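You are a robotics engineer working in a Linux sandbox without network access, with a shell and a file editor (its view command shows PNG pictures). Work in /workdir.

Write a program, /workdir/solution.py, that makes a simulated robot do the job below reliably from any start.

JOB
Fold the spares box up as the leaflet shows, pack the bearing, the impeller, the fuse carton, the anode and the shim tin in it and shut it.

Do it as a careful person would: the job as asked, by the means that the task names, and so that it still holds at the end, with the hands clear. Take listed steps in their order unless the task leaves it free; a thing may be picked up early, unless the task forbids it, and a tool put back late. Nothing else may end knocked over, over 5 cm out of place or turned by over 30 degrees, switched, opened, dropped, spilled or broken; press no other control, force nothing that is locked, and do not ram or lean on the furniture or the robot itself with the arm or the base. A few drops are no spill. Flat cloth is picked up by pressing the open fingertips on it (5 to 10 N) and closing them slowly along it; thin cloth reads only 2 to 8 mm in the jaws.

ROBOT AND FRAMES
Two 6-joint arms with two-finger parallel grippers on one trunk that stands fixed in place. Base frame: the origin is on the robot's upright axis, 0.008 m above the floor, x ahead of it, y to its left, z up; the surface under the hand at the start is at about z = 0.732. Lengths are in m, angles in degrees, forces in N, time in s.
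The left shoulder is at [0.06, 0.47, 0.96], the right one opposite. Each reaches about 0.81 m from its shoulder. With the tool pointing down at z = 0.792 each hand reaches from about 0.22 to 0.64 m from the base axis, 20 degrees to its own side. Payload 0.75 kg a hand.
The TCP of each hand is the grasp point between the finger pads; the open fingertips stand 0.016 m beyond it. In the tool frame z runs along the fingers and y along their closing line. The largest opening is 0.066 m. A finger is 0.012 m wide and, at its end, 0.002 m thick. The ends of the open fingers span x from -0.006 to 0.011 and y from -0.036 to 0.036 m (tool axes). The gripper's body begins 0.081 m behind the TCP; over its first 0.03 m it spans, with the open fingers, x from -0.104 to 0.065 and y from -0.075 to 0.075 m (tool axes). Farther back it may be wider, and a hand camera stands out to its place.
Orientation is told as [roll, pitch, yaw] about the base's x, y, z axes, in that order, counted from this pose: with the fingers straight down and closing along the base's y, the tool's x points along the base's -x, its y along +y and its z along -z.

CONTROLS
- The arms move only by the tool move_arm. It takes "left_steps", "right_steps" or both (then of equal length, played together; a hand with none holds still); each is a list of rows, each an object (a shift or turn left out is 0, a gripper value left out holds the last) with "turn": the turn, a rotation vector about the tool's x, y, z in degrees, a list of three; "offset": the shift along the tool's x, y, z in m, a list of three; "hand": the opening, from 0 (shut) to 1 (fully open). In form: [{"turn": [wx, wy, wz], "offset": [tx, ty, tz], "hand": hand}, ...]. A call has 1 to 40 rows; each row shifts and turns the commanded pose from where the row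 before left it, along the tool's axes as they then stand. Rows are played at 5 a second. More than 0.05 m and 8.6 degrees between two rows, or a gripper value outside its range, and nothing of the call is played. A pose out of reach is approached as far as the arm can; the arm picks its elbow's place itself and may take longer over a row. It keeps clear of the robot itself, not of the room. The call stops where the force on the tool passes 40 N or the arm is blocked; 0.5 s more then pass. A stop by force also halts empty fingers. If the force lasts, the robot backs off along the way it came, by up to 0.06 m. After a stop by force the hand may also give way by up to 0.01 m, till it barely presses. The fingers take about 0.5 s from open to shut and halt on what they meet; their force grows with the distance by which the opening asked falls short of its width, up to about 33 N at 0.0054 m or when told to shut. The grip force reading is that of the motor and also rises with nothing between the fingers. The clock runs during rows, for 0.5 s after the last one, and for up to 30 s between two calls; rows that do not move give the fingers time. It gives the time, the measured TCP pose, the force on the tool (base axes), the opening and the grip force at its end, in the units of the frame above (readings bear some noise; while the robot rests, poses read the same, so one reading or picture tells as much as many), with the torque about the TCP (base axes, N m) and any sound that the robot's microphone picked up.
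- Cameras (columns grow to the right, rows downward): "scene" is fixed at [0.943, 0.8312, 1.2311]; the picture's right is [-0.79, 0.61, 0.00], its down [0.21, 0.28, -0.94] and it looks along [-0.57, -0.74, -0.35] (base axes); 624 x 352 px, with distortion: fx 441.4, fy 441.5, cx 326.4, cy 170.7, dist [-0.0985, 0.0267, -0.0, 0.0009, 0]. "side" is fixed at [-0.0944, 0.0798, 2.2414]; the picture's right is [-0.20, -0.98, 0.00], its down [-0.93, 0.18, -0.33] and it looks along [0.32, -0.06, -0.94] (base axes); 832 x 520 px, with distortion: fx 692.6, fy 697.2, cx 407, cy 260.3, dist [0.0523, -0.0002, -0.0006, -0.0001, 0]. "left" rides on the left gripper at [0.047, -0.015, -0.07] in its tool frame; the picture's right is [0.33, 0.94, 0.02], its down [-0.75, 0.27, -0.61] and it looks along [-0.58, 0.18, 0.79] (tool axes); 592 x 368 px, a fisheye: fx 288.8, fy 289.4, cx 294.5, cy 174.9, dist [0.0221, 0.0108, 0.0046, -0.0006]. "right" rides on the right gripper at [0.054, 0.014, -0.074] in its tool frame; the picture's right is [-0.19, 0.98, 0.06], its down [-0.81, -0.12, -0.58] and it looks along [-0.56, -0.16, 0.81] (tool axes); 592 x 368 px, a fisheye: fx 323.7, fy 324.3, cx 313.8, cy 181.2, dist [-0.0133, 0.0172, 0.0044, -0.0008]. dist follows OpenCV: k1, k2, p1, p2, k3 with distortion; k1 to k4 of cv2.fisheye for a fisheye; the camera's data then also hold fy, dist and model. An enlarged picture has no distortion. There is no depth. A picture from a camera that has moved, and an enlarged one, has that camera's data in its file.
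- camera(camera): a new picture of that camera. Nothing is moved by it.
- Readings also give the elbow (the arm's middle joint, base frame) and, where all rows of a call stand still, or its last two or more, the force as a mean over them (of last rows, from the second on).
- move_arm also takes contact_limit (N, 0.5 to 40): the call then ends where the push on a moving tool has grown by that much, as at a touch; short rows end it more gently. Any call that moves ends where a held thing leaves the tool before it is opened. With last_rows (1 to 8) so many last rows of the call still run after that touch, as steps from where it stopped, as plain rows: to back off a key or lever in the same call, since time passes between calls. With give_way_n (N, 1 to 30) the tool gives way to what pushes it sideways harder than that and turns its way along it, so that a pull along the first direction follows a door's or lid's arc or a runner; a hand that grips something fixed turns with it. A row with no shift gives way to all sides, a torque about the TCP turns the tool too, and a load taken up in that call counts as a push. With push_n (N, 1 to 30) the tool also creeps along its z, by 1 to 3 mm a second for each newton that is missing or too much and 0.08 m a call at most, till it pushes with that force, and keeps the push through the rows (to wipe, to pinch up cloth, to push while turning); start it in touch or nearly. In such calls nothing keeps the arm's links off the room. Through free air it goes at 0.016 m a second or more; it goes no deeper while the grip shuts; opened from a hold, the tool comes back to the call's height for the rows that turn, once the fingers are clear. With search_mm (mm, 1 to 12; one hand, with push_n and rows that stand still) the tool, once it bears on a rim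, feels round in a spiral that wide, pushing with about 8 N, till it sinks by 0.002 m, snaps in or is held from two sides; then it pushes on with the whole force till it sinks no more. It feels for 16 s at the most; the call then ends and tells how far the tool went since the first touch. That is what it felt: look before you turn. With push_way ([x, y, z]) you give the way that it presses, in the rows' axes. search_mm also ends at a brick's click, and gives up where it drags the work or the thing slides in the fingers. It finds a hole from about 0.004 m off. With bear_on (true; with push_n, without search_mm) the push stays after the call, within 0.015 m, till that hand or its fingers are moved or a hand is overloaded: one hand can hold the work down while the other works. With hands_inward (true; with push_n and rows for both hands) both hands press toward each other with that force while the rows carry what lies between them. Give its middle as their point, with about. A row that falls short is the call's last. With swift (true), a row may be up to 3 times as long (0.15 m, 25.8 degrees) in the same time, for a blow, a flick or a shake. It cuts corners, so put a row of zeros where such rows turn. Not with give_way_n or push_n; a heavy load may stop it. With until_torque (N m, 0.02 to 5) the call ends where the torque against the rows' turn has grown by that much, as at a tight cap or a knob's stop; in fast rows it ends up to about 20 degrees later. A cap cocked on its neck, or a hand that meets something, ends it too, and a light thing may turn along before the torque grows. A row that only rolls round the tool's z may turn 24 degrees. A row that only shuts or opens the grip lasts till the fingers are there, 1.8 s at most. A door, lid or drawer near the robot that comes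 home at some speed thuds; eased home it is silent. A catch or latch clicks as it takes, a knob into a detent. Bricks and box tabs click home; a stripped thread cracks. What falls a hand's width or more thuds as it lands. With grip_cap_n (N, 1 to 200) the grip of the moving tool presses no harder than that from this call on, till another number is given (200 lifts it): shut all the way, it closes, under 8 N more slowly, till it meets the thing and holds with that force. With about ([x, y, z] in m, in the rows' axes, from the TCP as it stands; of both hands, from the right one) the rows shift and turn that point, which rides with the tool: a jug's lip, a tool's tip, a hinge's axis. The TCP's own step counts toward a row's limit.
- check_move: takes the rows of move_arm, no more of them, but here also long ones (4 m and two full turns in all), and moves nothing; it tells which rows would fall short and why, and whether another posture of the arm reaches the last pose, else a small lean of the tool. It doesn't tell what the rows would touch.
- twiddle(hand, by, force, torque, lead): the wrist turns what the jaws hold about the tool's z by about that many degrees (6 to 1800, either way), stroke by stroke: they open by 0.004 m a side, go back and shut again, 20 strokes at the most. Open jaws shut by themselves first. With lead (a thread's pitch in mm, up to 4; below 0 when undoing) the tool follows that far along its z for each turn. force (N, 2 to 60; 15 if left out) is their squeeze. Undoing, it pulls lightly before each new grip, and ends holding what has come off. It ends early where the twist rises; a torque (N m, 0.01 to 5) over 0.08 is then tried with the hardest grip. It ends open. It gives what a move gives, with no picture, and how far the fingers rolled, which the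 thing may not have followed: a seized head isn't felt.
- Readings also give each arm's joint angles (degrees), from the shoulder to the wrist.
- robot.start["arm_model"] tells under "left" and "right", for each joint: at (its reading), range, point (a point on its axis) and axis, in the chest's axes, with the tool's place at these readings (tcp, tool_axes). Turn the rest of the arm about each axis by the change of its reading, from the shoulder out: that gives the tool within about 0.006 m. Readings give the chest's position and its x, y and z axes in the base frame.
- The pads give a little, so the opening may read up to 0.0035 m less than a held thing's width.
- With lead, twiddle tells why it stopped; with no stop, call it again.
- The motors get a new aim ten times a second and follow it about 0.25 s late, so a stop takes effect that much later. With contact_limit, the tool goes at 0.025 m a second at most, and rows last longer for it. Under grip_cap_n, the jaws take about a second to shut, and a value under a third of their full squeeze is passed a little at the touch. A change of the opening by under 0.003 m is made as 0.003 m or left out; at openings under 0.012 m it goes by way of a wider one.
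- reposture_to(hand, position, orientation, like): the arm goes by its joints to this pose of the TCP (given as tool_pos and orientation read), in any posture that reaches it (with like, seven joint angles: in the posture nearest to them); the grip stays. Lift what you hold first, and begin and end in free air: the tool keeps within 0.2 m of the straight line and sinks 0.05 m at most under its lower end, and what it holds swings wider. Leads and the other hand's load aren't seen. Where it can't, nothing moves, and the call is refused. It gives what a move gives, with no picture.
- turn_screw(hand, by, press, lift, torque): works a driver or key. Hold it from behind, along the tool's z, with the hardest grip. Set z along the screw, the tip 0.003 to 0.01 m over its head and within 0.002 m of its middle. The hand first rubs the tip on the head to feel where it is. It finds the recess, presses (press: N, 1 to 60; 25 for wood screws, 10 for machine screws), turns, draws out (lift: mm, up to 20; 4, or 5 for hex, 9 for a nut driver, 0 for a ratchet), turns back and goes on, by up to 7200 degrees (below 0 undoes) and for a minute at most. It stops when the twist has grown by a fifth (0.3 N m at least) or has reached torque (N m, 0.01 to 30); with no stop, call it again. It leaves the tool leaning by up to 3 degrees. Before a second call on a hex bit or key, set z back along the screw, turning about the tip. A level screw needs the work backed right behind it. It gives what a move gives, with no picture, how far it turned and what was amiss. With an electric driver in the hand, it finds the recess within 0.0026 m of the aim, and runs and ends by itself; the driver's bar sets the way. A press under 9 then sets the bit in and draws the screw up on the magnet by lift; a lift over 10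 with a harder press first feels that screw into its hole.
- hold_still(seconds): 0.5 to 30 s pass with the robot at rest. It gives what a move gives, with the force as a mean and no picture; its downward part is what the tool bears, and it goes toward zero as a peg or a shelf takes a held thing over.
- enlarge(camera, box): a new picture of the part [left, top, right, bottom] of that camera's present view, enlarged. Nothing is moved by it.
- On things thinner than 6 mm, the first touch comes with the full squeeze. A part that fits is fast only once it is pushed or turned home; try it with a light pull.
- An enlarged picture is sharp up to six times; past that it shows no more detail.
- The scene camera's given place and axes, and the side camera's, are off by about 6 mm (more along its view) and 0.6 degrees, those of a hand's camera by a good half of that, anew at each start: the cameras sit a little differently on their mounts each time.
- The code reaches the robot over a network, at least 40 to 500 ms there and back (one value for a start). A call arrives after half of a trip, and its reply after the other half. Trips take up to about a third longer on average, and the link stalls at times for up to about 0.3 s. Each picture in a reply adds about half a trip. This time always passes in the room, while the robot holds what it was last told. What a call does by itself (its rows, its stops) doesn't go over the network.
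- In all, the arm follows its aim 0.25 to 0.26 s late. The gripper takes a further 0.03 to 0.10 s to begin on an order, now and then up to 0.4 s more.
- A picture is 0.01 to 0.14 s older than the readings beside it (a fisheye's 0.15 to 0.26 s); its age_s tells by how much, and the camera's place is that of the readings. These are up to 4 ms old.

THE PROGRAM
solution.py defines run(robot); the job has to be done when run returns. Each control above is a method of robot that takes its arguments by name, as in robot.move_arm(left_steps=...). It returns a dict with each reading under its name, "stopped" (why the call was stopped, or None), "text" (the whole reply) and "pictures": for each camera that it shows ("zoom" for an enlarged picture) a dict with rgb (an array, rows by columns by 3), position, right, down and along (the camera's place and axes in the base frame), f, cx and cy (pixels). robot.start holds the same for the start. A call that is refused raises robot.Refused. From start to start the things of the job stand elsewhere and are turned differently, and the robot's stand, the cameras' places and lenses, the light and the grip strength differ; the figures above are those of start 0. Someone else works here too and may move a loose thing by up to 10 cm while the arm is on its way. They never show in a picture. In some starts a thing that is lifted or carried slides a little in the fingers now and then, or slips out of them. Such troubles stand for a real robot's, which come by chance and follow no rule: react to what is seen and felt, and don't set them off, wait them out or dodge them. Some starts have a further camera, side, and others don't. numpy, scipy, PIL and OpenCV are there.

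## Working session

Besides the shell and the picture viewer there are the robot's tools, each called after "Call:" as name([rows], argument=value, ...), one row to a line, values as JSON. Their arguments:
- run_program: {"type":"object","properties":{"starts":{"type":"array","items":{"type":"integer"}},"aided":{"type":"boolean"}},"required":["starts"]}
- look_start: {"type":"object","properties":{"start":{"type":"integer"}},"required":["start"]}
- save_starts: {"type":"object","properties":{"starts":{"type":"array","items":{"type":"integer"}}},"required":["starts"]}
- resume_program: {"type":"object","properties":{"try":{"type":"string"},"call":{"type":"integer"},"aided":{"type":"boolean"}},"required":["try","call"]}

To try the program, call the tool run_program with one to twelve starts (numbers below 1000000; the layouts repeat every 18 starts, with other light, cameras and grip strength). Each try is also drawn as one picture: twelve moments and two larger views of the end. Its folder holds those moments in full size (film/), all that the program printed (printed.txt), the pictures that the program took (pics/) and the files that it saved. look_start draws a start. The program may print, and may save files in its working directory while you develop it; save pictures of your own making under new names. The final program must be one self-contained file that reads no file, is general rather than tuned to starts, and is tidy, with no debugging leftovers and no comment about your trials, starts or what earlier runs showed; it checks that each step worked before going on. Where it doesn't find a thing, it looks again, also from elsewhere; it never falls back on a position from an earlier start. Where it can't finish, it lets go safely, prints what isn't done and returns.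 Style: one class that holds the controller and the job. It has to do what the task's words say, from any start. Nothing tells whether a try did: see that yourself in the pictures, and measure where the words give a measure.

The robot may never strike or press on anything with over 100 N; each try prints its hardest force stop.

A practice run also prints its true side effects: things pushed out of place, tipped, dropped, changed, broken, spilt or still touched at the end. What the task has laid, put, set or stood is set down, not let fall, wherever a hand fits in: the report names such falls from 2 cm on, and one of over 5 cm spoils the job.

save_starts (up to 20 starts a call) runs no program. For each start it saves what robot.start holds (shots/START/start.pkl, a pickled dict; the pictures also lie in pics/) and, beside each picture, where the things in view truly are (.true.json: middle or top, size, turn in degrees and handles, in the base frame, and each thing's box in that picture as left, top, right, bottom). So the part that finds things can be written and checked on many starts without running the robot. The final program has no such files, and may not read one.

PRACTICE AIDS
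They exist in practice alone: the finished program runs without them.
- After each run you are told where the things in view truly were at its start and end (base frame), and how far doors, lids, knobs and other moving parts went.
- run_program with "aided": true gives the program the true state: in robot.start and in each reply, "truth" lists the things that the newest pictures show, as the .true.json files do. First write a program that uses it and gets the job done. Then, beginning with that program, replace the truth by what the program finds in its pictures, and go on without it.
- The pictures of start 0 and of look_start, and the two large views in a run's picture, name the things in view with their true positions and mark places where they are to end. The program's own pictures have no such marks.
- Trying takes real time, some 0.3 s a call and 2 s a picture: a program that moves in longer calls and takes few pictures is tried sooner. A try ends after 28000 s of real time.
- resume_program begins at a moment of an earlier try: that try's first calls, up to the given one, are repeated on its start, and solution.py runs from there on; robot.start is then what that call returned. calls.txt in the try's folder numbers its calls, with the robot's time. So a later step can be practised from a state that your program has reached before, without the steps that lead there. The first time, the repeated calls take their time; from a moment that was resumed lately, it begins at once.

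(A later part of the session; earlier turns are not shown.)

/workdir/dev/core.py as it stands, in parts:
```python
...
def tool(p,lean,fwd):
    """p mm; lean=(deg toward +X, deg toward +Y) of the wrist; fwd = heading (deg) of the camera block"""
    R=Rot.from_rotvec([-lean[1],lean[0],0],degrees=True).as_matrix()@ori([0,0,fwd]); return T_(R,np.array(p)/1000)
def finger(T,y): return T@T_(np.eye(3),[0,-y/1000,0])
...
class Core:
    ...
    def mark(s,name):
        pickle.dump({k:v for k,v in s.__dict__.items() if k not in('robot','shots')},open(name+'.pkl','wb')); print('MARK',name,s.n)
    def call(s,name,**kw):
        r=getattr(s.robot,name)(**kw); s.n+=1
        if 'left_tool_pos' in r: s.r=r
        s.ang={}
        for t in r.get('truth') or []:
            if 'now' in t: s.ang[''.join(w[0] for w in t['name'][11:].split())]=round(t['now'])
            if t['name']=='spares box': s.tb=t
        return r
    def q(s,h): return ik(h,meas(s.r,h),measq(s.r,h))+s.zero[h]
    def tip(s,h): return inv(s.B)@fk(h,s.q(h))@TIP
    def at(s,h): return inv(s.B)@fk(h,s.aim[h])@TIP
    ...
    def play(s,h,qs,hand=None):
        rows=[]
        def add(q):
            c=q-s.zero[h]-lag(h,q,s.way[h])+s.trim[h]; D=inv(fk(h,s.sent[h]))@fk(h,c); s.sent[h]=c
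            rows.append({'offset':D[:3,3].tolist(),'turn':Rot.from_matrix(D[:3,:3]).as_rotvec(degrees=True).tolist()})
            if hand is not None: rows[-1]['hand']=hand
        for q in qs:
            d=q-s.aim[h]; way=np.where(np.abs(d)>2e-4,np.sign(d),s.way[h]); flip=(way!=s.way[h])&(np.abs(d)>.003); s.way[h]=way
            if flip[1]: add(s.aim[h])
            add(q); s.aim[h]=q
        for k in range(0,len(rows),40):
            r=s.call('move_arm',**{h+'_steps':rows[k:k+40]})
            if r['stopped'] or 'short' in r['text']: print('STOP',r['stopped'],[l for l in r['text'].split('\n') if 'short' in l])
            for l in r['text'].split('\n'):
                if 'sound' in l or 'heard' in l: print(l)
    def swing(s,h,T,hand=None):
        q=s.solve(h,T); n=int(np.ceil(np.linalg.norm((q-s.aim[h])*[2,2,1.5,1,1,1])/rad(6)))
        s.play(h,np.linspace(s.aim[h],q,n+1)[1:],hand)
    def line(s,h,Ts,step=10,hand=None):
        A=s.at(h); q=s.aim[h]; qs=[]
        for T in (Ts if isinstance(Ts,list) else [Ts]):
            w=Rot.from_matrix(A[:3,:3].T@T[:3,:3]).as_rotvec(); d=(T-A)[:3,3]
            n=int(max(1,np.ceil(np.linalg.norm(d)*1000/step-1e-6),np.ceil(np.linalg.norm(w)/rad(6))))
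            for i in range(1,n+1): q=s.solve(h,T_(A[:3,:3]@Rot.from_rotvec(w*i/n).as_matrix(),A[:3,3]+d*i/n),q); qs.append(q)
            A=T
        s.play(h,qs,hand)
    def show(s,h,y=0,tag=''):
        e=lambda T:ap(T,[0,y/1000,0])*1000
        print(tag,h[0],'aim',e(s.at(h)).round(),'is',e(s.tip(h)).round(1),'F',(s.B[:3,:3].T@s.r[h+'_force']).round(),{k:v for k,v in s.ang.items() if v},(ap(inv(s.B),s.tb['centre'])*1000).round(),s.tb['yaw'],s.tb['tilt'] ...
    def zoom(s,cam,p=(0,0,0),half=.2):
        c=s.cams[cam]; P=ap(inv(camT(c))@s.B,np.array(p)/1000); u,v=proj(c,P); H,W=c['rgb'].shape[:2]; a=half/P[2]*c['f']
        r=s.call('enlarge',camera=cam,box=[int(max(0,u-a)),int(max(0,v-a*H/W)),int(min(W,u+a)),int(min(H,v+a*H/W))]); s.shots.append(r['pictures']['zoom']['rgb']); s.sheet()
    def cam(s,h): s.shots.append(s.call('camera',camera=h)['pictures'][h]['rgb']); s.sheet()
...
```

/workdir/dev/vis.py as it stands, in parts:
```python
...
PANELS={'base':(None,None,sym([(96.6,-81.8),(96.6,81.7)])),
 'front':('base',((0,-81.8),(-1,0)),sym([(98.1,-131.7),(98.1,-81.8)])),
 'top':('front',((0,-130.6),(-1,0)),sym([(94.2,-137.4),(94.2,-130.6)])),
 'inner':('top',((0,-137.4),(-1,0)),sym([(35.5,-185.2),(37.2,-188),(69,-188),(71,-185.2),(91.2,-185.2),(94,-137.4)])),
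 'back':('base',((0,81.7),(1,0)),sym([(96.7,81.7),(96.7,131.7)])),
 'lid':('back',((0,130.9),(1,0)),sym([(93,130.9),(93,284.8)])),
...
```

Call:
run_program(starts=[9], aided=true)

```text
start 9: the program ran to its end; ended at 32 s after 25 calls; force stops 0; side effects: sb box back is still touched; picture: runs/007_start9/film.png
truly, at the start (base frame, m): spares box middle [0.381, -0.103, 0.743], turned 21.0 degrees; bearing middle [0.384, -0.399, 0.752], turned 77.0 degrees; spares box inside top [0.38, -0.101, 0.744], turned 21.0 degrees; impeller middle [0.495, -0.364, 0.752], turned 123.0 degrees; fuse carton middle [0.675, -0.428, 0.751], turned -122.0 degrees; anode middle [0.54, 0.221, 0.751], turned 127.0 degrees; shim tin middle [0.339, 0.292, 0.752], turned -120.0 degrees; spares box lid middle [0.308, 0.091, 0.743], turned to 0.0 degrees (shut 90.0, open 0.0); spares box back wall middle [0.343, -0.003, 0.743], turned to -0.0 degrees (shut 90.0, open 0.0); spares box inner wall middle [0.438, -0.254, 0.743], turned to -0.0 degrees (shut 90.0, open 0.0); spares box right lid wing middle [0.411, 0.133, 0.743], turned to 0.0 degrees (shut 90.0, open 0.0); spares box wall top middle [0.428, -0.228, 0.743], turned to -0.0 degrees (shut 90.0, open 0.0); spares box left front ear middle [0.305, -0.246, 0.743], turned to -0.0 degrees (shut 90.0, open 0.0); spares box right back ear middle [0.457, 0.039, 0.743], turned to 0.0 degrees (shut 90.0, open 0.0); spares box front wall middle [0.418, -0.202, 0.743], turned to -0.0 degrees (shut 90.0, open 0.0); spares box lid flap middle [0.274, 0.182, 0.743], turned to 0.0 degrees (shut 90.0, open 0.0)
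truly, at the end (base frame, m): spares box middle [0.39, -0.109, 0.743], turned 22.0 degrees; bearing middle [0.384, -0.399, 0.752], turned 77.0 degrees; spares box inside top [0.389, -0.108, 0.745], turned 22.0 degrees; impeller middle [0.495, -0.364, 0.752], turned 123.0 degrees; fuse carton middle [0.675, -0.428, 0.751], turned -122.0 degrees; anode middle [0.54, 0.221, 0.751], turned 127.0 degrees; shim tin middle [0.339, 0.292, 0.752], turned -120.0 degrees; spares box back wall middle [0.35, -0.011, 0.743], turned to 0.0 degrees (shut 90.0, open 0.0); spares box left side middle [0.277, -0.154, 0.743], turned to 0.8 degrees (shut 90.0, open 0.0); spares box left front ear middle [0.317, -0.254, 0.743], turned to 0.0 degrees (shut 90.0, open 0.0); spares box right back ear middle [0.462, 0.034, 0.743], turned to 0.7 degrees (shut 90.0, open 0.0); spares box lid middle [0.312, 0.083, 0.743], turned to -0.0 degrees (shut 90.0, open 0.0); spares box left back ear middle [0.238, -0.056, 0.744], turned to 0.4 degrees (shut 90.0, open 0.0); spares box front wall middle [0.429, -0.208, 0.743], turned to -0.0 degrees (shut 90.0, open 0.0); spares box right side middle [0.502, -0.064, 0.743], turned to 0.0 degrees (shut 90.0, open 0.0); spares box wall top middle [0.44, -0.234, 0.743], turned to 0.0 degrees (shut 90.0, open 0.0)
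truly, parts that move: spares box lid turns from 90 (shut) to 0 (open) degrees: 0 at the start, 0 to 0 on the way, -0 at the end; spares box back wall turns from 90 (shut) to 0 (open) degrees: -0 at the start, -0 to 0.7 on the way, 0 at the end; spares box inner wall turns from 90 (shut) to 0 (open) degrees: -0 at the start, -0 to -0 on the way, -0 at the end; spares box right lid wing turns from 90 (shut) to 0 (open) degrees: 0 at the start, 0 to 0 on the way, 0 at the end; spares box wall top turns from 90 (shut) to 0 (open) degrees: -0 at the start, -0 to -0 on the way, 0 at the end; spares box left front ear turns from 90 (shut) to 0 (open) degrees: -0 at the start, -0 to -0 on the way, 0 at the end; spares box right back ear turns from 90 (shut) to 0 (open) degrees: 0 at the start, 0 to 0.7 on the way, 0.7 at the end; spares box front wall turns from 90 (shut) to 0 (open) degrees: -0 at the start, -0 to -0 on the way, -0 at the end
 l aim [ 0. 75. 10.] is [ 0.3 74.7 11.3] F [-4. 13.  5.] {} [-0.  0.  2.] 21.0 0
 l aim [ -0.  75. -12.] is [ 2.6 66.5  5.6] F [-3. 15. 19.] {} [ 2. -8.  2.] 21.0 0
STOP None ["right hand out of reach, approached as far as the arm can: row 5 (row 5: the arm would meet the robot's body; short by 0.007 m and 0.0 degrees)"]
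 r aim [-156.  -25.   10.] is [-156.9  -25.    15.3] F [ 3. -2.  2.] {} [ 2. -8.  2.] 21.0 0
MARK a 8
 r aim [-156.  -25.   -4.] is [-157.8  -24.1    3.6] F [-13. -10.  15.] {} [ 2. -8.  2.] 21.0 0
{'bw': 0, 'ls': 0, 'lfe': 0, 'rbe': 0, 'l': 0, 'lbe': 0, 'rs': 0, 'fw': 0, 'rlw': 0}
 r aim [-150.  -25.   -3.] is [-157.   -24.2    3.6] F [-18.  -8.  12.] {} [ 2. -8.  2.] 21.0 0
 r aim [-146.  -25.   -3.] is [-150.3  -22.9    3.6] F [-14.  -5.   9.] {} [ 3. -9.  2.] 21.0 0
 r aim [-142.  -25.   -3.] is [-143.   -24.6    4. ] F [-9. -4.  5.] {} [ 3. -9.  2.] 21.0 0
 r aim [-138.  -25.   -3.] is [-139.9  -24.1    3.2] F [-9. -4.  5.] {} [ 3. -9.  2.] 21.0 0
 r aim [-134.  -25.   -3.] is [-139.5  -24.3    3.4] F [-16.  -7.  11.] {} [ 3. -9.  2.] 21.0 0
 r aim [-130.  -25.   -3.] is [-139.6  -24.2    3.2] F [-23.  -9.  15.] {} [ 3. -9.  2.] 21.0 0
 r aim [-130.  -25.    0.] is [-137.   -25.7    4.8] F [ 2.  2. -7.] {'ls': 1} [ 5. -8.  2.] 22.0 0
 r aim [-130.  -25.    3.] is [-136.5  -26.     6.2] F [  4.   4. -10.] {'ls': 2} [ 5. -8.  2.] 22.0 0
 r aim [-130.  -25.    6.] is [-136.4  -26.4    8.8] F [ 2.  5. -8.] {'bw': 1, 'ls': 4, 'rbe': 1} [ 6. -9.  3.] 22.0 1
 r aim [-130.  -25.   10.] is [-134.6  -27.1   15.5] F [ 0.  2. -8.] {'ls': 1, 'rbe': 1} [ 6. -9.  2.] 22.0 0
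 r aim [-130.  -25.   15.] is [-132.5  -26.4   21.2] F [ 3.  4. -6.] {'ls': 1, 'rbe': 1} [ 6. -9.  2.] 22.0 0
 r aim [-130.  -25.   20.] is [-129.1  -24.6   28.4] F [-0.  3. -5.] {'ls': 1, 'rbe': 1} [ 6. -9.  2.] 22.0 0
MARK b 25
```

View /workdir/runs/007_start9/sheet.png

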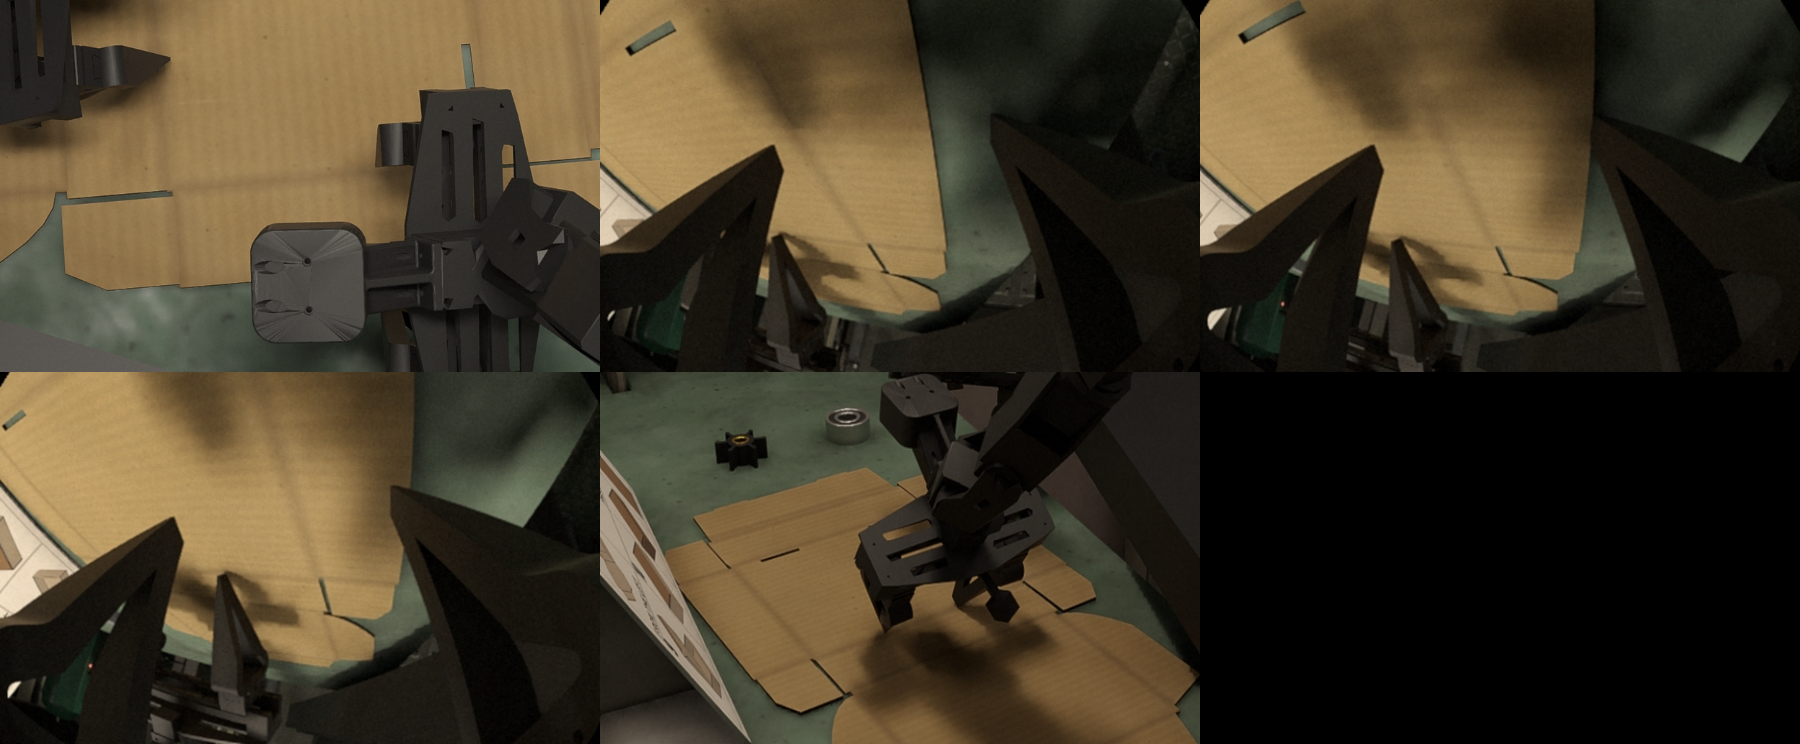

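```bash
cd /workdir/dev
cat >> core.py <<'E'
    def sync(s,yaw=None):
        """box frame from truth"""
        r=s.call('hold_still',seconds=.5); P=[];W=[]
        for t in r['truth']:
            n={'bw':'back','fw':'front','ls':'sideL','rs':'sideR'}.get(''.join(w[0] for w in t['name'][11:].split()))
            if n and 'pivot' in t: P.append(PANELS[n][1][0]); W.append(t['pivot'][:2])
        P=np.array(P+[(0,0)])/1000; W=np.array(W+[s.tb['centre'][:2]])
        x=least_squares(lambda x:np.r_[(P@Rz(x[2])[:2,:2].T+x[:2]-W).ravel(),(x[2]-rad(s.tb['yaw']))*.06],[0,0,0]).x
        s.B=T_(Rz(x[2]),[x[0],x[1],s.B[2,3]])
    def press(s,h,deg):
        s.trim[h][1]=rad(deg); s.way[h][1]=1; s.play(h,[s.aim[h]])
    def unpress(s,h): s.trim[h][1]=0
E
cat > ../solution.py <<'E'
import sys; sys.path.insert(0,'/workdir/dev')
from core import *
def run(robot):
    s=Core(robot); s.cams=robot.start['pictures']; s.B=T_(Rz(rad(20.6)),[.381,-.103,.7413])
    s.zero={'left':rad([.27,0.1,-.3,-2.8,-.95,1.17]),'right':rad([-2.3,.4,-.7,4.03,2.8,-1.6])}
    for h in HANDS: s.aim[h]=s.q(h)
    s.zoom('side',(-100,0,0),.15)
    s.swing('left',tool([10,40,80],[5,35],-90),1)
    s.line('left',tool([10,40,6],[5,35],-90),20); s.press('left',1.8); s.show('left')
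    P=lambda x,z,l=-10:finger(tool([x,-45,z],[l,-20],90),33)
    s.swing('right',P(-153,100),1); s.line('right',P(-153,15),20); s.sync()
    s.mark('a')
    for pre in (8,16,24):
        s.line('right',P(-153,1)); s.show('right',33)
        s.line('right',P(-146+pre,1),5); s.show('right',33)
        arc=lambda a:P(-96.6-49*np.cos(rad(a))+pre*np.cos(rad(a)),1+49*np.sin(rad(a))-pre*np.sin(rad(a))*.7)
        s.line('right',[arc(a) for a in (5,10,15,20,25,30,35)]); s.show('right',33)
        if s.ang['ls']>15: break
        s.line('right',P(-153,20)); s.sync()
    else: return
    s.cam('right'); s.mark('b'); s.sync()
    for a in (45,60,75,90,105,120,135):
        s.line('right',P(-96.6-36*np.cos(rad(a))-2,2+36*np.sin(rad(a)))); s.show('right',33,a)
        s.line('right',P(-96.6-36*np.cos(rad(a-45))-8,2+36*np.sin(rad(max(a-45,20))))); s.show('right',33,'  back')
    s.cam('right')
    for i in range(3): s.call('hold_still',seconds=4); print(s.ang['ls'])
    s.mark('c')
E
```

```text
(no output)
```

Call:
run_program(starts=[9], aided=true)

```text
start 9: the program ran to its end; ended at 42 s after 24 calls; force stops 1, the hardest at 40 N; side effects: sb box is still touched; picture: runs/008_start9/film.png
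truly, at the start (base frame, m): spares box middle [0.381, -0.103, 0.743], turned 21.0 degrees; bearing middle [0.384, -0.399, 0.752], turned 77.0 degrees; spares box inside top [0.38, -0.101, 0.744], turned 21.0 degrees; impeller middle [0.495, -0.364, 0.752], turned 123.0 degrees; fuse carton middle [0.675, -0.428, 0.751], turned -122.0 degrees; anode middle [0.54, 0.221, 0.751], turned 127.0 degrees; shim tin middle [0.339, 0.292, 0.752], turned -120.0 degrees; spares box lid middle [0.308, 0.091, 0.743], turned to 0.0 degrees (shut 90.0, open 0.0); spares box back wall middle [0.343, -0.003, 0.743], turned to -0.0 degrees (shut 90.0, open 0.0); spares box inner wall middle [0.438, -0.254, 0.743], turned to -0.0 degrees (shut 90.0, open 0.0); spares box right lid wing middle [0.411, 0.133, 0.743], turned to 0.0 degrees (shut 90.0, open 0.0); spares box wall top middle [0.428, -0.228, 0.743], turned to -0.0 degrees (shut 90.0, open 0.0); spares box left front ear middle [0.305, -0.246, 0.743], turned to -0.0 degrees (shut 90.0, open 0.0); spares box right back ear middle [0.457, 0.039, 0.743], turned to 0.0 degrees (shut 90.0, open 0.0); spares box front wall middle [0.418, -0.202, 0.743], turned to -0.0 degrees (shut 90.0, open 0.0); spares box lid flap middle [0.274, 0.182, 0.743], turned to 0.0 degrees (shut 90.0, open 0.0)
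truly, at the end (base frame, m): spares box middle [0.385, -0.104, 0.743], turned 22.0 degrees; bearing middle [0.384, -0.399, 0.752], turned 77.0 degrees; spares box inside top [0.385, -0.103, 0.744], turned 22.0 degrees; impeller middle [0.495, -0.364, 0.752], turned 123.0 degrees; fuse carton middle [0.675, -0.428, 0.751], turned -122.0 degrees; anode middle [0.54, 0.221, 0.751], turned 127.0 degrees; shim tin middle [0.339, 0.292, 0.752], turned -120.0 degrees; spares box back wall middle [0.346, -0.005, 0.743], turned to 0.0 degrees (shut 90.0, open 0.0); spares box left side middle [0.273, -0.149, 0.743], turned to 0.3 degrees (shut 90.0, open 0.0); spares box left front ear middle [0.312, -0.249, 0.743], turned to 0.0 degrees (shut 90.0, open 0.0); spares box right side middle [0.498, -0.06, 0.743], turned to 0.0 degrees (shut 90.0, open 0.0); spares box right back ear middle [0.459, 0.039, 0.743], turned to 0.0 degrees (shut 90.0, open 0.0); spares box left back ear middle [0.234, -0.05, 0.743], turned to 0.0 degrees (shut 90.0, open 0.0); spares box lid middle [0.309, 0.088, 0.743], turned to -0.0 degrees (shut 90.0, open 0.0); spares box front wall middle [0.424, -0.203, 0.743], turned to 0.0 degrees (shut 90.0, open 0.0); spares box wall top middle [0.435, -0.229, 0.743], turned to -0.0 degrees (shut 90.0, open 0.0)
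truly, parts that move: spares box lid turns from 90 (shut) to 0 (open) degrees: 0 at the start, 0 to 0 on the way, -0 at the end; spares box back wall turns from 90 (shut) to 0 (open) degrees: -0 at the start, -0 to -0 on the way, 0 at the end; spares box inner wall turns from 90 (shut) to 0 (open) degrees: -0 at the start, -0 to -0 on the way, -0 at the end; spares box right lid wing turns from 90 (shut) to 0 (open) degrees: 0 at the start, 0 to 0 on the way, 0 at the end; spares box wall top turns from 90 (shut) to 0 (open) degrees: -0 at the start, -0 to -0 on the way, -0 at the end; spares box left front ear turns from 90 (shut) to 0 (open) degrees: -0 at the start, -0 to -0 on the way, 0 at the end; spares box right back ear turns from 90 (shut) to 0 (open) degrees: 0 at the start, 0 to 0 on the way, 0 at the end; spares box front wall turns from 90 (shut) to 0 (open) degrees: -0 at the start, -0 to -0 on the way, 0 at the end
 l aim [10. 40.  6.] is [ 9.2 37.9  6.8] F [-4. 16. 17.] {} [ 1. -1.  2.] 20.0 0
MARK a 9
 r aim [-153.  -45.    1.] is [-154.2  -45.5    2. ] F [-5. -3. 15.] {} [-0. -1.  2.] 20.0 0
STOP stopped in row 3 (right hand): the force on the tool passed its limit at 40 N (the readings are from after the stop); the commanded pose is now the measured one []
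 r aim [-138.  -45.    1.] is [-153.9  -45.3    2.1] F [ 4. -1.  6.] {} [-0. -1.  2.] 20.0 0
 r aim [-130.  -45.   26.] is [-146.   -45.6   30.5] F [-2.  1. -8.] {} [-0. -1.  2.] 20.0 0
 r aim [-153.  -45.    1.] is [-170.2  -47.1    4.4] F [-7. -4.  7.] {} [-1. -0.  2.] 20.0 0
 r aim [-130.  -45.    1.] is [-146.7  -45.6    4.4] F [-9. -3.  4.] {} [-1. -0.  2.] 20.0 0
 r aim [-124.  -45.   23.] is [-138.9  -45.7   26.8] F [-3.  1. -8.] {} [-1. -0.  2.] 20.0 0
 r aim [-153.  -45.    1.] is [-170.7  -45.     5. ] F [-7. -3.  6.] {} [-1. -0.  2.] 20.0 0
 r aim [-122.  -45.    1.] is [-141.   -45.7    3. ] F [-11.  -3.   5.] {} [ 2. -0.  2.] 21.0 0
 r aim [-117.  -45.   19.] is [-133.2  -46.    23.6] F [ -2.   1. -10.] {} [ 3. -0.  2.] 22.0 0
```

```bash
cd /workdir/dev
python3 - <<'E'
t=open('core.py').read()
t=t.replace("""            for l in r['text'].split('\\n'):
                if 'sound'""","""            if r['stopped']: s.sent[h]=s.q(h)-s.zero[h]; s.aim[h]=s.q(h); return
            for l in r['text'].split('\\n'):
                if 'sound'""")
t+='''    def rest(s,h,hand=None):
        s.trim[h][:]=0; s.aim[h]=s.q(h); s.way[h][:]=0; s.play(h,[s.aim[h]],hand)
    def grip(s,h,hand): s.play(h,[s.aim[h]],hand)
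'''
open('core.py','w').write(t)
E
cat > ../solution.py <<'E'
import sys; sys.path.insert(0,'/workdir/dev')
from core import *
def run(robot):
    s=Core(robot,'/workdir/runs/008_start9/a.pkl'); h='right'
    P=lambda x,z,y=33,l=-10:finger(tool([x,-45,z],[l,-20],90),y)
    for op in (.6,.3):
        s.line(h,P(-151,6),hand=1); s.press(h,.7); s.show(h,33); s.rest(h); s.show(h,33)
        s.grip(h,op); y=33*op; s.show(h,y,s.r['right_opening']); s.cam(h)
        A=s.at(h)
        arc=lambda a:T_(np.eye(3),[.049*(1-np.cos(rad(a))),0,.049*np.sin(rad(a))])@A
        for a in (3,6,10,15,20,30): s.line(h,arc(a)); s.show(h,y)
        if s.ang['ls']>15: break
        s.line('right',P(-153,20),hand=1); s.sync()
    else: return
    s.cam('right'); s.mark('b')
E
```

```text
(no output)
```

Call:
resume_program(try="008_start9", call=9, aided=true)

```text
start 9: the program ran to its end; ended at 42 s after 26 calls; force stops 0; side effects: sb box is still touched; picture: runs/009_start9/film.png
truly, at the start (base frame, m): spares box middle [0.381, -0.103, 0.743], turned 21.0 degrees; bearing middle [0.384, -0.399, 0.752], turned 77.0 degrees; spares box inside top [0.38, -0.101, 0.744], turned 21.0 degrees; impeller middle [0.495, -0.364, 0.752], turned 123.0 degrees; fuse carton middle [0.675, -0.428, 0.751], turned -122.0 degrees; anode middle [0.54, 0.221, 0.751], turned 127.0 degrees; shim tin middle [0.339, 0.292, 0.752], turned -120.0 degrees; spares box lid middle [0.308, 0.091, 0.743], turned to 0.0 degrees (shut 90.0, open 0.0); spares box back wall middle [0.343, -0.003, 0.743], turned to -0.0 degrees (shut 90.0, open 0.0); spares box inner wall middle [0.438, -0.254, 0.743], turned to -0.0 degrees (shut 90.0, open 0.0); spares box right lid wing middle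 [0.411, 0.133, 0.743], turned to 0.0 degrees (shut 90.0, open 0.0); spares box wall top middle [0.428, -0.228, 0.743], turned to -0.0 degrees (shut 90.0, open 0.0); spares box left front ear middle [0.305, -0.246, 0.743], turned to -0.0 degrees (shut 90.0, open 0.0); spares box right back ear middle [0.457, 0.039, 0.743], turned to 0.0 degrees (shut 90.0, open 0.0); spares box front wall middle [0.418, -0.202, 0.743], turned to -0.0 degrees (shut 90.0, open 0.0); spares box lid flap middle [0.274, 0.182, 0.743], turned to 0.0 degrees (shut 90.0, open 0.0)
truly, at the end (base frame, m): spares box middle [0.388, -0.105, 0.743], turned 23.0 degrees; bearing middle [0.384, -0.399, 0.752], turned 77.0 degrees; spares box inside top [0.388, -0.103, 0.744], turned 23.0 degrees; impeller middle [0.495, -0.364, 0.752], turned 123.0 degrees; fuse carton middle [0.675, -0.428, 0.751], turned -122.0 degrees; anode middle [0.54, 0.221, 0.751], turned 127.0 degrees; shim tin middle [0.339, 0.292, 0.752], turned -120.0 degrees; spares box back wall middle [0.346, -0.007, 0.743], turned to 0.0 degrees (shut 90.0, open 0.0); spares box left side middle [0.277, -0.153, 0.743], turned to 0.0 degrees (shut 90.0, open 0.0); spares box left front ear middle [0.319, -0.251, 0.743], turned to 0.1 degrees (shut 90.0, open 0.0); spares box right side middle [0.5, -0.057, 0.743], turned to 0.0 degrees (shut 90.0, open 0.0); spares box right back ear middle [0.458, 0.04, 0.743], turned to 0.0 degrees (shut 90.0, open 0.0); spares box left back ear middle [0.235, -0.056, 0.743], turned to 0.1 degrees (shut 90.0, open 0.0); spares box front wall middle [0.43, -0.203, 0.743], turned to 0.0 degrees (shut 90.0, open 0.0); spares box lid middle [0.307, 0.085, 0.743], turned to -0.0 degrees (shut 90.0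, open 0.0); spares box wall top middle [0.441, -0.228, 0.743], turned to -0.0 degrees (shut 90.0, open 0.0)
truly, parts that move: spares box lid turns from 90 (shut) to 0 (open) degrees: 0 at the start, 0 to 0 on the way, -0 at the end; spares box back wall turns from 90 (shut) to 0 (open) degrees: -0 at the start, -0 to -0 on the way, 0 at the end; spares box inner wall turns from 90 (shut) to 0 (open) degrees: -0 at the start, -0 to -0 on the way, -0 at the end; spares box right lid wing turns from 90 (shut) to 0 (open) degrees: 0 at the start, 0 to 0 on the way, 0 at the end; spares box wall top turns from 90 (shut) to 0 (open) degrees: -0 at the start, -0 to -0 on the way, -0 at the end; spares box left front ear turns from 90 (shut) to 0 (open) degrees: -0 at the start, -0 to 0.1 on the way, 0.1 at the end; spares box right back ear turns from 90 (shut) to 0 (open) degrees: 0 at the start, 0 to 0 on the way, 0 at the end; spares box front wall turns from 90 (shut) to 0 (open) degrees: -0 at the start, -0 to -0 on the way, 0 at the end
 r aim [-151.  -45.    6.] is [-152.   -46.8    2. ] F [-10.  -3.   6.] {} [-0. -1.  2.] 20.0 0
 r aim [-152.  -47.    2.] is [-152.   -46.8    2. ] F [-1.  1. -2.] {} [-0. -1.  2.] 20.0 0
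0.0402 r aim [-139.  -47.    4.] is [-139.5  -47.     4.3] F [-1.  1. -2.] {} [ 3. -2.  2.] 22.0 0
 r aim [-139.  -47.    7.] is [-138.3  -45.8    8.1] F [ 5.  4. -9.] {} [ 3. -2.  2.] 22.0 0
 r aim [-139.  -47.    9.] is [-138.2  -47.2   10.6] F [-2.  0. -7.] {} [ 3. -2.  2.] 22.0 0
 r aim [-138.  -47.   13.] is [-138.1  -47.5   13.5] F [-3.  1. -8.] {} [ 3. -2.  2.] 22.0 0
 r aim [-137.  -47.   17.] is [-136.6  -47.4   17.9] F [-3.  0. -8.] {} [ 3. -2.  2.] 22.0 0
 r aim [-136.  -47.   21.] is [-135.9  -47.    22.1] F [-3.  0. -8.] {} [ 3. -2.  2.] 22.0 0
 r aim [-132.  -47.   29.] is [-132.1  -47.7   29. ] F [-3.  1. -8.] {} [ 3. -2.  2.] 22.0 0
 r aim [-151.  -45.    6.] is [-151.9  -47.5    2.5] F [-10.  -2.   4.] {} [ 0. -0.  2.] 22.0 0
 r aim [-152.  -47.    2.] is [-152.6  -47.9    2.2] F [-1.  1. -4.] {} [ 0. -0.  2.] 22.0 0
0.0199 r aim [-129.  -48.    6.] is [-130.5  -48.     6.2] F [ 2.  1. -3.] {} [ 3. -1.  2.] 23.0 0
 r aim [-129.  -48.    9.] is [-128.1  -48.    10.7] F [ 8.  2. -8.] {} [ 3. -1.  2.] 23.0 0
 r aim [-129.  -48.   11.] is [-129.   -48.4   12.1] F [-3.  2. -8.] {} [ 3. -1.  2.] 23.0 0
 r aim [-128.  -48.   15.] is [-128.4  -48.    15.5] F [-3. -1. -8.] {} [ 3. -1.  2.] 23.0 0
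 r aim [-127.  -48.   19.] is [-127.3  -48.    20.8] F [-1.  2. -8.] {} [ 3. -1.  2.] 23.0 0
 r aim [-126.  -48.   23.] is [-125.5  -48.    23.8] F [-3.  0. -8.] {} [ 3. -1.  2.] 23.0 0
 r aim [-123.  -48.   31.] is [-122.1  -48.5   31.5] F [-3.  1. -8.] {} [ 3. -1.  2.] 23.0 0
```

```bash
cd /workdir/dev; cat > ../solution.py <<'E'
import sys; sys.path.insert(0,'/workdir/dev')
from core import *
def run(robot):
    s=Core(robot,'/workdir/runs/008_start9/a.pkl'); h='right'
    s.unpress('left'); s.line('left',[tool([10,40,25],[0,38],-90),tool([25,-25,25],[0,38],-90),tool([25,-25,6],[0,38],-90)],hand=0); s.press('left',1.8); s.show('left')
    P=lambda x,z,y=33,l=-7:finger(tool([x,-25,z],[l,-15],90),y)
    s.line(h,[P(-135,15),P(-135,7)],hand=1); s.press(h,.6); s.show(h,33); s.unpress(h); s.line(h,[P(-135,15),P(-149,15)])
    for op in (.7,.4):
        s.line(h,P(-149,4),hand=1); s.press(h,.6); s.show(h,33); s.rest(h)
        s.grip(h,op); y=33*op; s.show(h,y,s.r['right_opening']); s.cam(h)
        A=s.at(h)
        arc=lambda a:T_(np.eye(3),[.049*(1-np.cos(rad(a))),0,.049*np.sin(rad(a))])@A
        for a in (3,6,10,15,20,30): s.line(h,arc(a)); s.show(h,y)
        if s.ang['ls']>15: break
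        s.line('right',P(-153,20),hand=1); s.sync()
    else: return
    s.cam('right'); s.mark('b')
E
```

```text
(no output)
```

Call:
resume_program(try="008_start9", call=9, aided=true)

```text
start 9: the program ran to its end; ended at 49 s after 31 calls; force stops 0; side effects: sb box is still touched; picture: runs/010_start9/film.png
truly, at the start (base frame, m): spares box middle [0.381, -0.103, 0.743], turned 21.0 degrees; bearing middle [0.384, -0.399, 0.752], turned 77.0 degrees; spares box inside top [0.38, -0.101, 0.744], turned 21.0 degrees; impeller middle [0.495, -0.364, 0.752], turned 123.0 degrees; fuse carton middle [0.675, -0.428, 0.751], turned -122.0 degrees; anode middle [0.54, 0.221, 0.751], turned 127.0 degrees; shim tin middle [0.339, 0.292, 0.752], turned -120.0 degrees; spares box lid middle [0.308, 0.091, 0.743], turned to 0.0 degrees (shut 90.0, open 0.0); spares box back wall middle [0.343, -0.003, 0.743], turned to -0.0 degrees (shut 90.0, open 0.0); spares box inner wall middle [0.438, -0.254, 0.743], turned to -0.0 degrees (shut 90.0, open 0.0); spares box right lid wing middle [0.411, 0.133, 0.743], turned to 0.0 degrees (shut 90.0, open 0.0); spares box wall top middle [0.428, -0.228, 0.743], turned to -0.0 degrees (shut 90.0, open 0.0); spares box left front ear middle [0.305, -0.246, 0.743], turned to -0.0 degrees (shut 90.0, open 0.0); spares box right back ear middle [0.457, 0.039, 0.743], turned to 0.0 degrees (shut 90.0, open 0.0); spares box front wall middle [0.418, -0.202, 0.743], turned to -0.0 degrees (shut 90.0, open 0.0); spares box lid flap middle [0.274, 0.182, 0.743], turned to 0.0 degrees (shut 90.0, open 0.0)
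truly, at the end (base frame, m): spares box middle [0.383, -0.107, 0.743], turned 22.0 degrees; bearing middle [0.384, -0.399, 0.752], turned 77.0 degrees; spares box inside top [0.382, -0.105, 0.744], turned 22.0 degrees; impeller middle [0.495, -0.364, 0.752], turned 123.0 degrees; fuse carton middle [0.675, -0.428, 0.751], turned -122.0 degrees; anode middle [0.54, 0.221, 0.751], turned 127.0 degrees; shim tin middle [0.339, 0.292, 0.752], turned -120.0 degrees; spares box left side middle [0.27, -0.151, 0.743], turned to 0.5 degrees (shut 90.0, open 0.0); spares box left front ear middle [0.31, -0.251, 0.743], turned to 0.1 degrees (shut 90.0, open 0.0); spares box right side middle [0.496, -0.062, 0.743], turned to 0.1 degrees (shut 90.0, open 0.0); spares box front wall middle [0.422, -0.206, 0.743], turned to 0.2 degrees (shut 90.0, open 0.0); spares box wall top middle [0.432, -0.232, 0.743], turned to -0.0 degrees (shut 90.0, open 0.0); spares box back wall middle [0.344, -0.008, 0.743], turned to 0.0 degrees (shut 90.0, open 0.0); spares box right front ear middle [0.535, -0.162, 0.743], turned to 0.0 degrees (shut 90.0, open 0.0); spares box left back ear middle [0.231, -0.053, 0.743], turned to 0.1 degrees (shut 90.0, open 0.0); spares box inner wall middle [0.442, -0.257, 0.743], turned to -0.0 degrees (shut 90.0, open 0.0)
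truly, parts that move: spares box lid turns from 90 (shut) to 0 (open) degrees: 0 at the start, 0 to 0 on the way, -0 at the end; spares box back wall turns from 90 (shut) to 0 (open) degrees: -0 at the start, -0 to -0 on the way, 0 at the end; spares box inner wall turns from 90 (shut) to 0 (open) degrees: -0 at the start, -0 to -0 on the way, -0 at the end; spares box right lid wing turns from 90 (shut) to 0 (open) degrees: 0 at the start, 0 to 0 on the way, 0 at the end; spares box wall top turns from 90 (shut) to 0 (open) degrees: -0 at the start, -0 to -0 on the way, -0 at the end; spares box left front ear turns from 90 (shut) to 0 (open) degrees: -0 at the start, -0 to 0.1 on the way, 0.1 at the end; spares box right back ear turns from 90 (shut) to 0 (open) degrees: 0 at the start, 0 to 0 on the way, 0 at the end; spares box front wall turns from 90 (shut) to 0 (open) degrees: -0 at the start, -0 to 0.2 on the way, 0.2 at the end
 l aim [ 25. -25.   6.] is [ 25.1 -27.8   4.6] F [-3. 20. 14.] {} [-10.  -2.   2.] 21.0 0
 r aim [-135.  -25.    7.] is [-140.5  -28.     4. ] F [-4. -5. 12.] {} [-10.  -2.   2.] 21.0 0
 r aim [-149.  -25.    4.] is [-149.8  -24.6    4. ] F [-2. -2. 11.] {} [-10.  -2.   2.] 21.0 0
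0.0468 r aim [-140.  -25.    5.] is [-140.   -24.8    5.7] F [-1. -1. -3.] {} [-9. -3.  2.] 21.0 0
 r aim [-140.  -25.    8.] is [-140.   -24.8    7.6] F [ 2.  2. -9.] {} [-9. -3.  2.] 21.0 0
 r aim [-140.  -25.   10.] is [-139.   -25.    11.5] F [-1.  1. -7.] {} [-9. -3.  2.] 21.0 0
 r aim [-139.  -25.   14.] is [-138.5  -24.4   14.9] F [-2. -1. -8.] {} [-9. -3.  2.] 21.0 0
 r aim [-138.  -25.   18.] is [-137.8  -24.7   18.2] F [ -4.  -0. -10.] {} [-9. -3.  2.] 21.0 0
 r aim [-137.  -25.   22.] is [-137.   -24.3   22.9] F [-2. -1. -8.] {} [-9. -3.  2.] 21.0 0
 r aim [-133.  -25.   30.] is [-133.   -24.3   29.9] F [-3.  0. -9.] {} [-9. -3.  2.] 21.0 0
 r aim [-149.  -25.    4.] is [-150.9  -25.7    1.5] F [ 3. -1.  9.] {} [ 0. -0.  2.] 21.0 0
0.0269 r aim [-131.  -26.    4.] is [-133.1  -25.8    3.6] F [-2.  2. -1.] {} [10. -1.  2.] 22.0 0
 r aim [-131.  -26.    6.] is [-133.6  -26.4    5.5] F [-4. -1. -9.] {} [10. -1.  2.] 22.0 0
 r aim [-131.  -26.    9.] is [-131.   -25.9    9.9] F [-4. -1. -9.] {} [10. -1.  2.] 22.0 0
 r aim [-131.  -26.   12.] is [-130.4  -26.    13.3] F [-2.  0. -9.] {} [10. -1.  2.] 22.0 0
 r aim [-130.  -26.   17.] is [-129.1  -25.7   17.8] F [-0.  1. -8.] {} [10. -1.  2.] 22.0 0
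 r aim [-128.  -26.   21.] is [-128.7  -25.7   21.7] F [-3.  0. -9.] {} [10. -1.  2.] 22.0 0
 r aim [-125.  -26.   28.] is [-125.2  -26.    29.6] F [-3. -1. -9.] {} [10. -1.  2.] 22.0 0
```

```bash
cd /workdir/dev; cat > ../solution.py <<'E'
import sys; sys.path.insert(0,'/workdir/dev')
from core import *
def run(robot):
    s=Core(robot,'/workdir/runs/008_start9/a.pkl'); h='right'
    def L(): print('   L',(s.tip('left')[:3,3]*1000).round(1),np.degrees(s.q('left')-s.zero['left']-s.sent['left']).round(2),(s.B[:3,:3].T@s.r['left_force']).round())
    s.unpress('left'); s.line('left',tool([10,40,25],[0,38],-90)); s.line('left',[tool([25,-25,25],[0,38],-90),tool([25,-25,7],[0,38],-90)],hand=0); L()
    print(np.degrees(s.aim['left']))
    for d in(1,2,3,4): s.press('left',d); L()
    s.sync(); s.mark('a2')
    P=lambda x,z,y=33,l=-7:finger(tool([x,-28,z],[l,-15],90),y)
    for op in (.6,.3):
        s.line(h,[P(-149,12),P(-149,3)],hand=1); s.press(h,.6); s.show(h,33); s.rest(h)
        s.grip(h,op); y=33*op; s.show(h,y,s.r['right_opening']); s.cam(h); L()
        A=s.at(h)
        arc=lambda a:T_(np.eye(3),[.049*(1-np.cos(rad(a))),0,.049*np.sin(rad(a))])@A
        for a in (3,8,15,30): s.line(h,arc(a)); s.show(h,y)
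        if s.ang['ls']>15: break
        s.line('right',P(-153,20),hand=1); s.sync()
    else: return
    s.cam('right'); s.mark('b')
E
```

```text
(no output)
```

Call:
resume_program(try="008_start9", call=9, aided=true)

```text
start 9: the program ran to its end; ended at 48 s after 29 calls; force stops 0; side effects: sb box is still touched; picture: runs/011_start9/film.png
truly, at the start (base frame, m): spares box middle [0.381, -0.103, 0.743], turned 21.0 degrees; bearing middle [0.384, -0.399, 0.752], turned 77.0 degrees; spares box inside top [0.38, -0.101, 0.744], turned 21.0 degrees; impeller middle [0.495, -0.364, 0.752], turned 123.0 degrees; fuse carton middle [0.675, -0.428, 0.751], turned -122.0 degrees; anode middle [0.54, 0.221, 0.751], turned 127.0 degrees; shim tin middle [0.339, 0.292, 0.752], turned -120.0 degrees; spares box lid middle [0.308, 0.091, 0.743], turned to 0.0 degrees (shut 90.0, open 0.0); spares box back wall middle [0.343, -0.003, 0.743], turned to -0.0 degrees (shut 90.0, open 0.0); spares box inner wall middle [0.438, -0.254, 0.743], turned to -0.0 degrees (shut 90.0, open 0.0); spares box right lid wing middle [0.411, 0.133, 0.743], turned to 0.0 degrees (shut 90.0, open 0.0); spares box wall top middle [0.428, -0.228, 0.743], turned to -0.0 degrees (shut 90.0, open 0.0); spares box left front ear middle [0.305, -0.246, 0.743], turned to -0.0 degrees (shut 90.0, open 0.0); spares box right back ear middle [0.457, 0.039, 0.743], turned to 0.0 degrees (shut 90.0, open 0.0); spares box front wall middle [0.418, -0.202, 0.743], turned to -0.0 degrees (shut 90.0, open 0.0); spares box lid flap middle [0.274, 0.182, 0.743], turned to 0.0 degrees (shut 90.0, open 0.0)
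truly, at the end (base frame, m): spares box middle [0.396, -0.1, 0.743], turned 20.0 degrees; bearing middle [0.384, -0.399, 0.752], turned 77.0 degrees; spares box inside top [0.395, -0.099, 0.744], turned 20.0 degrees; impeller middle [0.495, -0.364, 0.752], turned 123.0 degrees; fuse carton middle [0.675, -0.428, 0.751], turned -122.0 degrees; anode middle [0.54, 0.221, 0.751], turned 127.0 degrees; shim tin middle [0.339, 0.292, 0.752], turned -120.0 degrees; spares box left side middle [0.283, -0.143, 0.743], turned to -0.0 degrees (shut 90.0, open 0.0); spares box left front ear middle [0.32, -0.243, 0.743], turned to 0.0 degrees (shut 90.0, open 0.0); spares box front wall middle [0.433, -0.2, 0.743], turned to 0.0 degrees (shut 90.0, open 0.0); spares box right side middle [0.51, -0.058, 0.743], turned to 0.1 degrees (shut 90.0, open 0.0); spares box wall top middle [0.443, -0.226, 0.743], turned to -0.0 degrees (shut 90.0, open 0.0); spares box back wall middle [0.359, -0.001, 0.743], turned to 0.0 degrees (shut 90.0, open 0.0); spares box right front ear middle [0.547, -0.159, 0.743], turned to 0.2 degrees (shut 90.0, open 0.0); spares box left back ear middle [0.246, -0.043, 0.743], turned to 0.0 degrees (shut 90.0, open 0.0); spares box inner wall middle [0.452, -0.252, 0.743], turned to -0.0 degrees (shut 90.0, open 0.0)
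truly, parts that move: spares box lid turns from 90 (shut) to 0 (open) degrees: 0 at the start, 0 to 0 on the way, 0 at the end; spares box back wall turns from 90 (shut) to 0 (open) degrees: -0 at the start, -0 to -0 on the way, 0 at the end; spares box inner wall turns from 90 (shut) to 0 (open) degrees: -0 at the start, -0 to -0 on the way, -0 at the end; spares box right lid wing turns from 90 (shut) to 0 (open) degrees: 0 at the start, 0 to 0 on the way, 0 at the end; spares box wall top turns from 90 (shut) to 0 (open) degrees: -0 at the start, -0 to -0 on the way, -0 at the end; spares box left front ear turns from 90 (shut) to 0 (open) degrees: -0 at the start, -0 to -0 on the way, 0 at the end; spares box right back ear turns from 90 (shut) to 0 (open) degrees: 0 at the start, 0 to 0 on the way, 0 at the end; spares box front wall turns from 90 (shut) to 0 (open) degrees: -0 at the start, -0 to -0 on the way, 0 at the end
   L [ 23.4 -27.2   9. ] [0.02 0.51 0.45 0.12 0.55 0.02] [-1.  6.  4.]
[-56.559  60.988  55.255 -17.487  27.581  25.962]
   L [ 22.8 -26.4   4.3] [ 0.03 -0.07  0.52 -0.34  0.23  0.58] [-5. 22.  7.]
   L [ 23.6 -27.6   4.4] [-0.02 -1.01  0.55 -0.03 -0.37 -0.05] [-2. 12. 11.]
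   L [ 23.9 -28.4   4.5] [-0.02 -1.89  0.39 -0.07 -0.54 -0.11] [-3. 15. 17.]
   L [ 24.1 -28.5   4.4] [ 0.03 -2.87  0.42 -0.4  -0.62  0.06] [-3. 12. 24.]
MARK a2 16
 r aim [-149.  -28.    3.] is [-149.4  -28.1    1.1] F [-11.  -8.  14.] {} [-0. -1.  2.] 21.0 0
0.0406 r aim [-136.  -28.    3.] is [-139.   -27.8    2.7] F [1. 1. 1.] {} [ 4. -0.  2.] 21.0 0
   L [ 25.6 -28.1   4.5] [ 0.24 -2.64 -0.08 -0.32 -0.35  0.13] [-3. 17. 21.]
 r aim [-136.  -28.    5.] is [-139.3  -28.7    4.3] F [-1.  2. -9.] {'ls': 1} [ 4. -0.  2.] 21.0 0
 r aim [-136.  -28.   10.] is [-135.5  -28.1   10.1] F [-3.  0. -9.] {'ls': 1} [ 4. -0.  2.] 21.0 0
 r aim [-135.  -28.   15.] is [-134.   -28.4   16.1] F [-3. -1. -9.] {'ls': 1} [ 4. -0.  2.] 21.0 0
 r aim [-130.  -28.   27.] is [-129.3  -27.9   27.7] F [-2. -0. -9.] {'ls': 1} [ 4. -0.  2.] 21.0 0
 r aim [-149.  -28.    3.] is [-150.1  -28.3    1.3] F [-12.  -5.  11.] {'ls': 1} [0. 0. 2.] 21.0 0
0.0207 r aim [-127.  -29.    4.] is [-133.2  -26.8    3. ] F [-6.  1.  0.] {'ls': 2} [10.  1.  2.] 20.0 0
   L [ 27.1 -27.    4.6] [ 0.67 -2.57 -0.25 -0.08 -0.31  0.17] [-1. 11. 20.]
 r aim [-127.  -29.    7.] is [-133.8  -27.3    3.6] F [ -2.   3. -10.] {'ls': 3} [10.  1.  2.] 20.0 0
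 r aim [-127.  -29.   11.] is [-133.5  -27.7    6.3] F [ -8.   1. -11.] {'ls': 6} [10.  1.  2.] 20.0 0
 r aim [-125.  -29.   17.] is [-126.2  -28.    17.1] F [-2. -1. -8.] {} [10.  1.  2.] 20.0 0
 r aim [-121.  -29.   29.] is [-121.1  -28.9   28.9] F [-3. -1. -9.] {} [10.  1.  2.] 20.0 0
```

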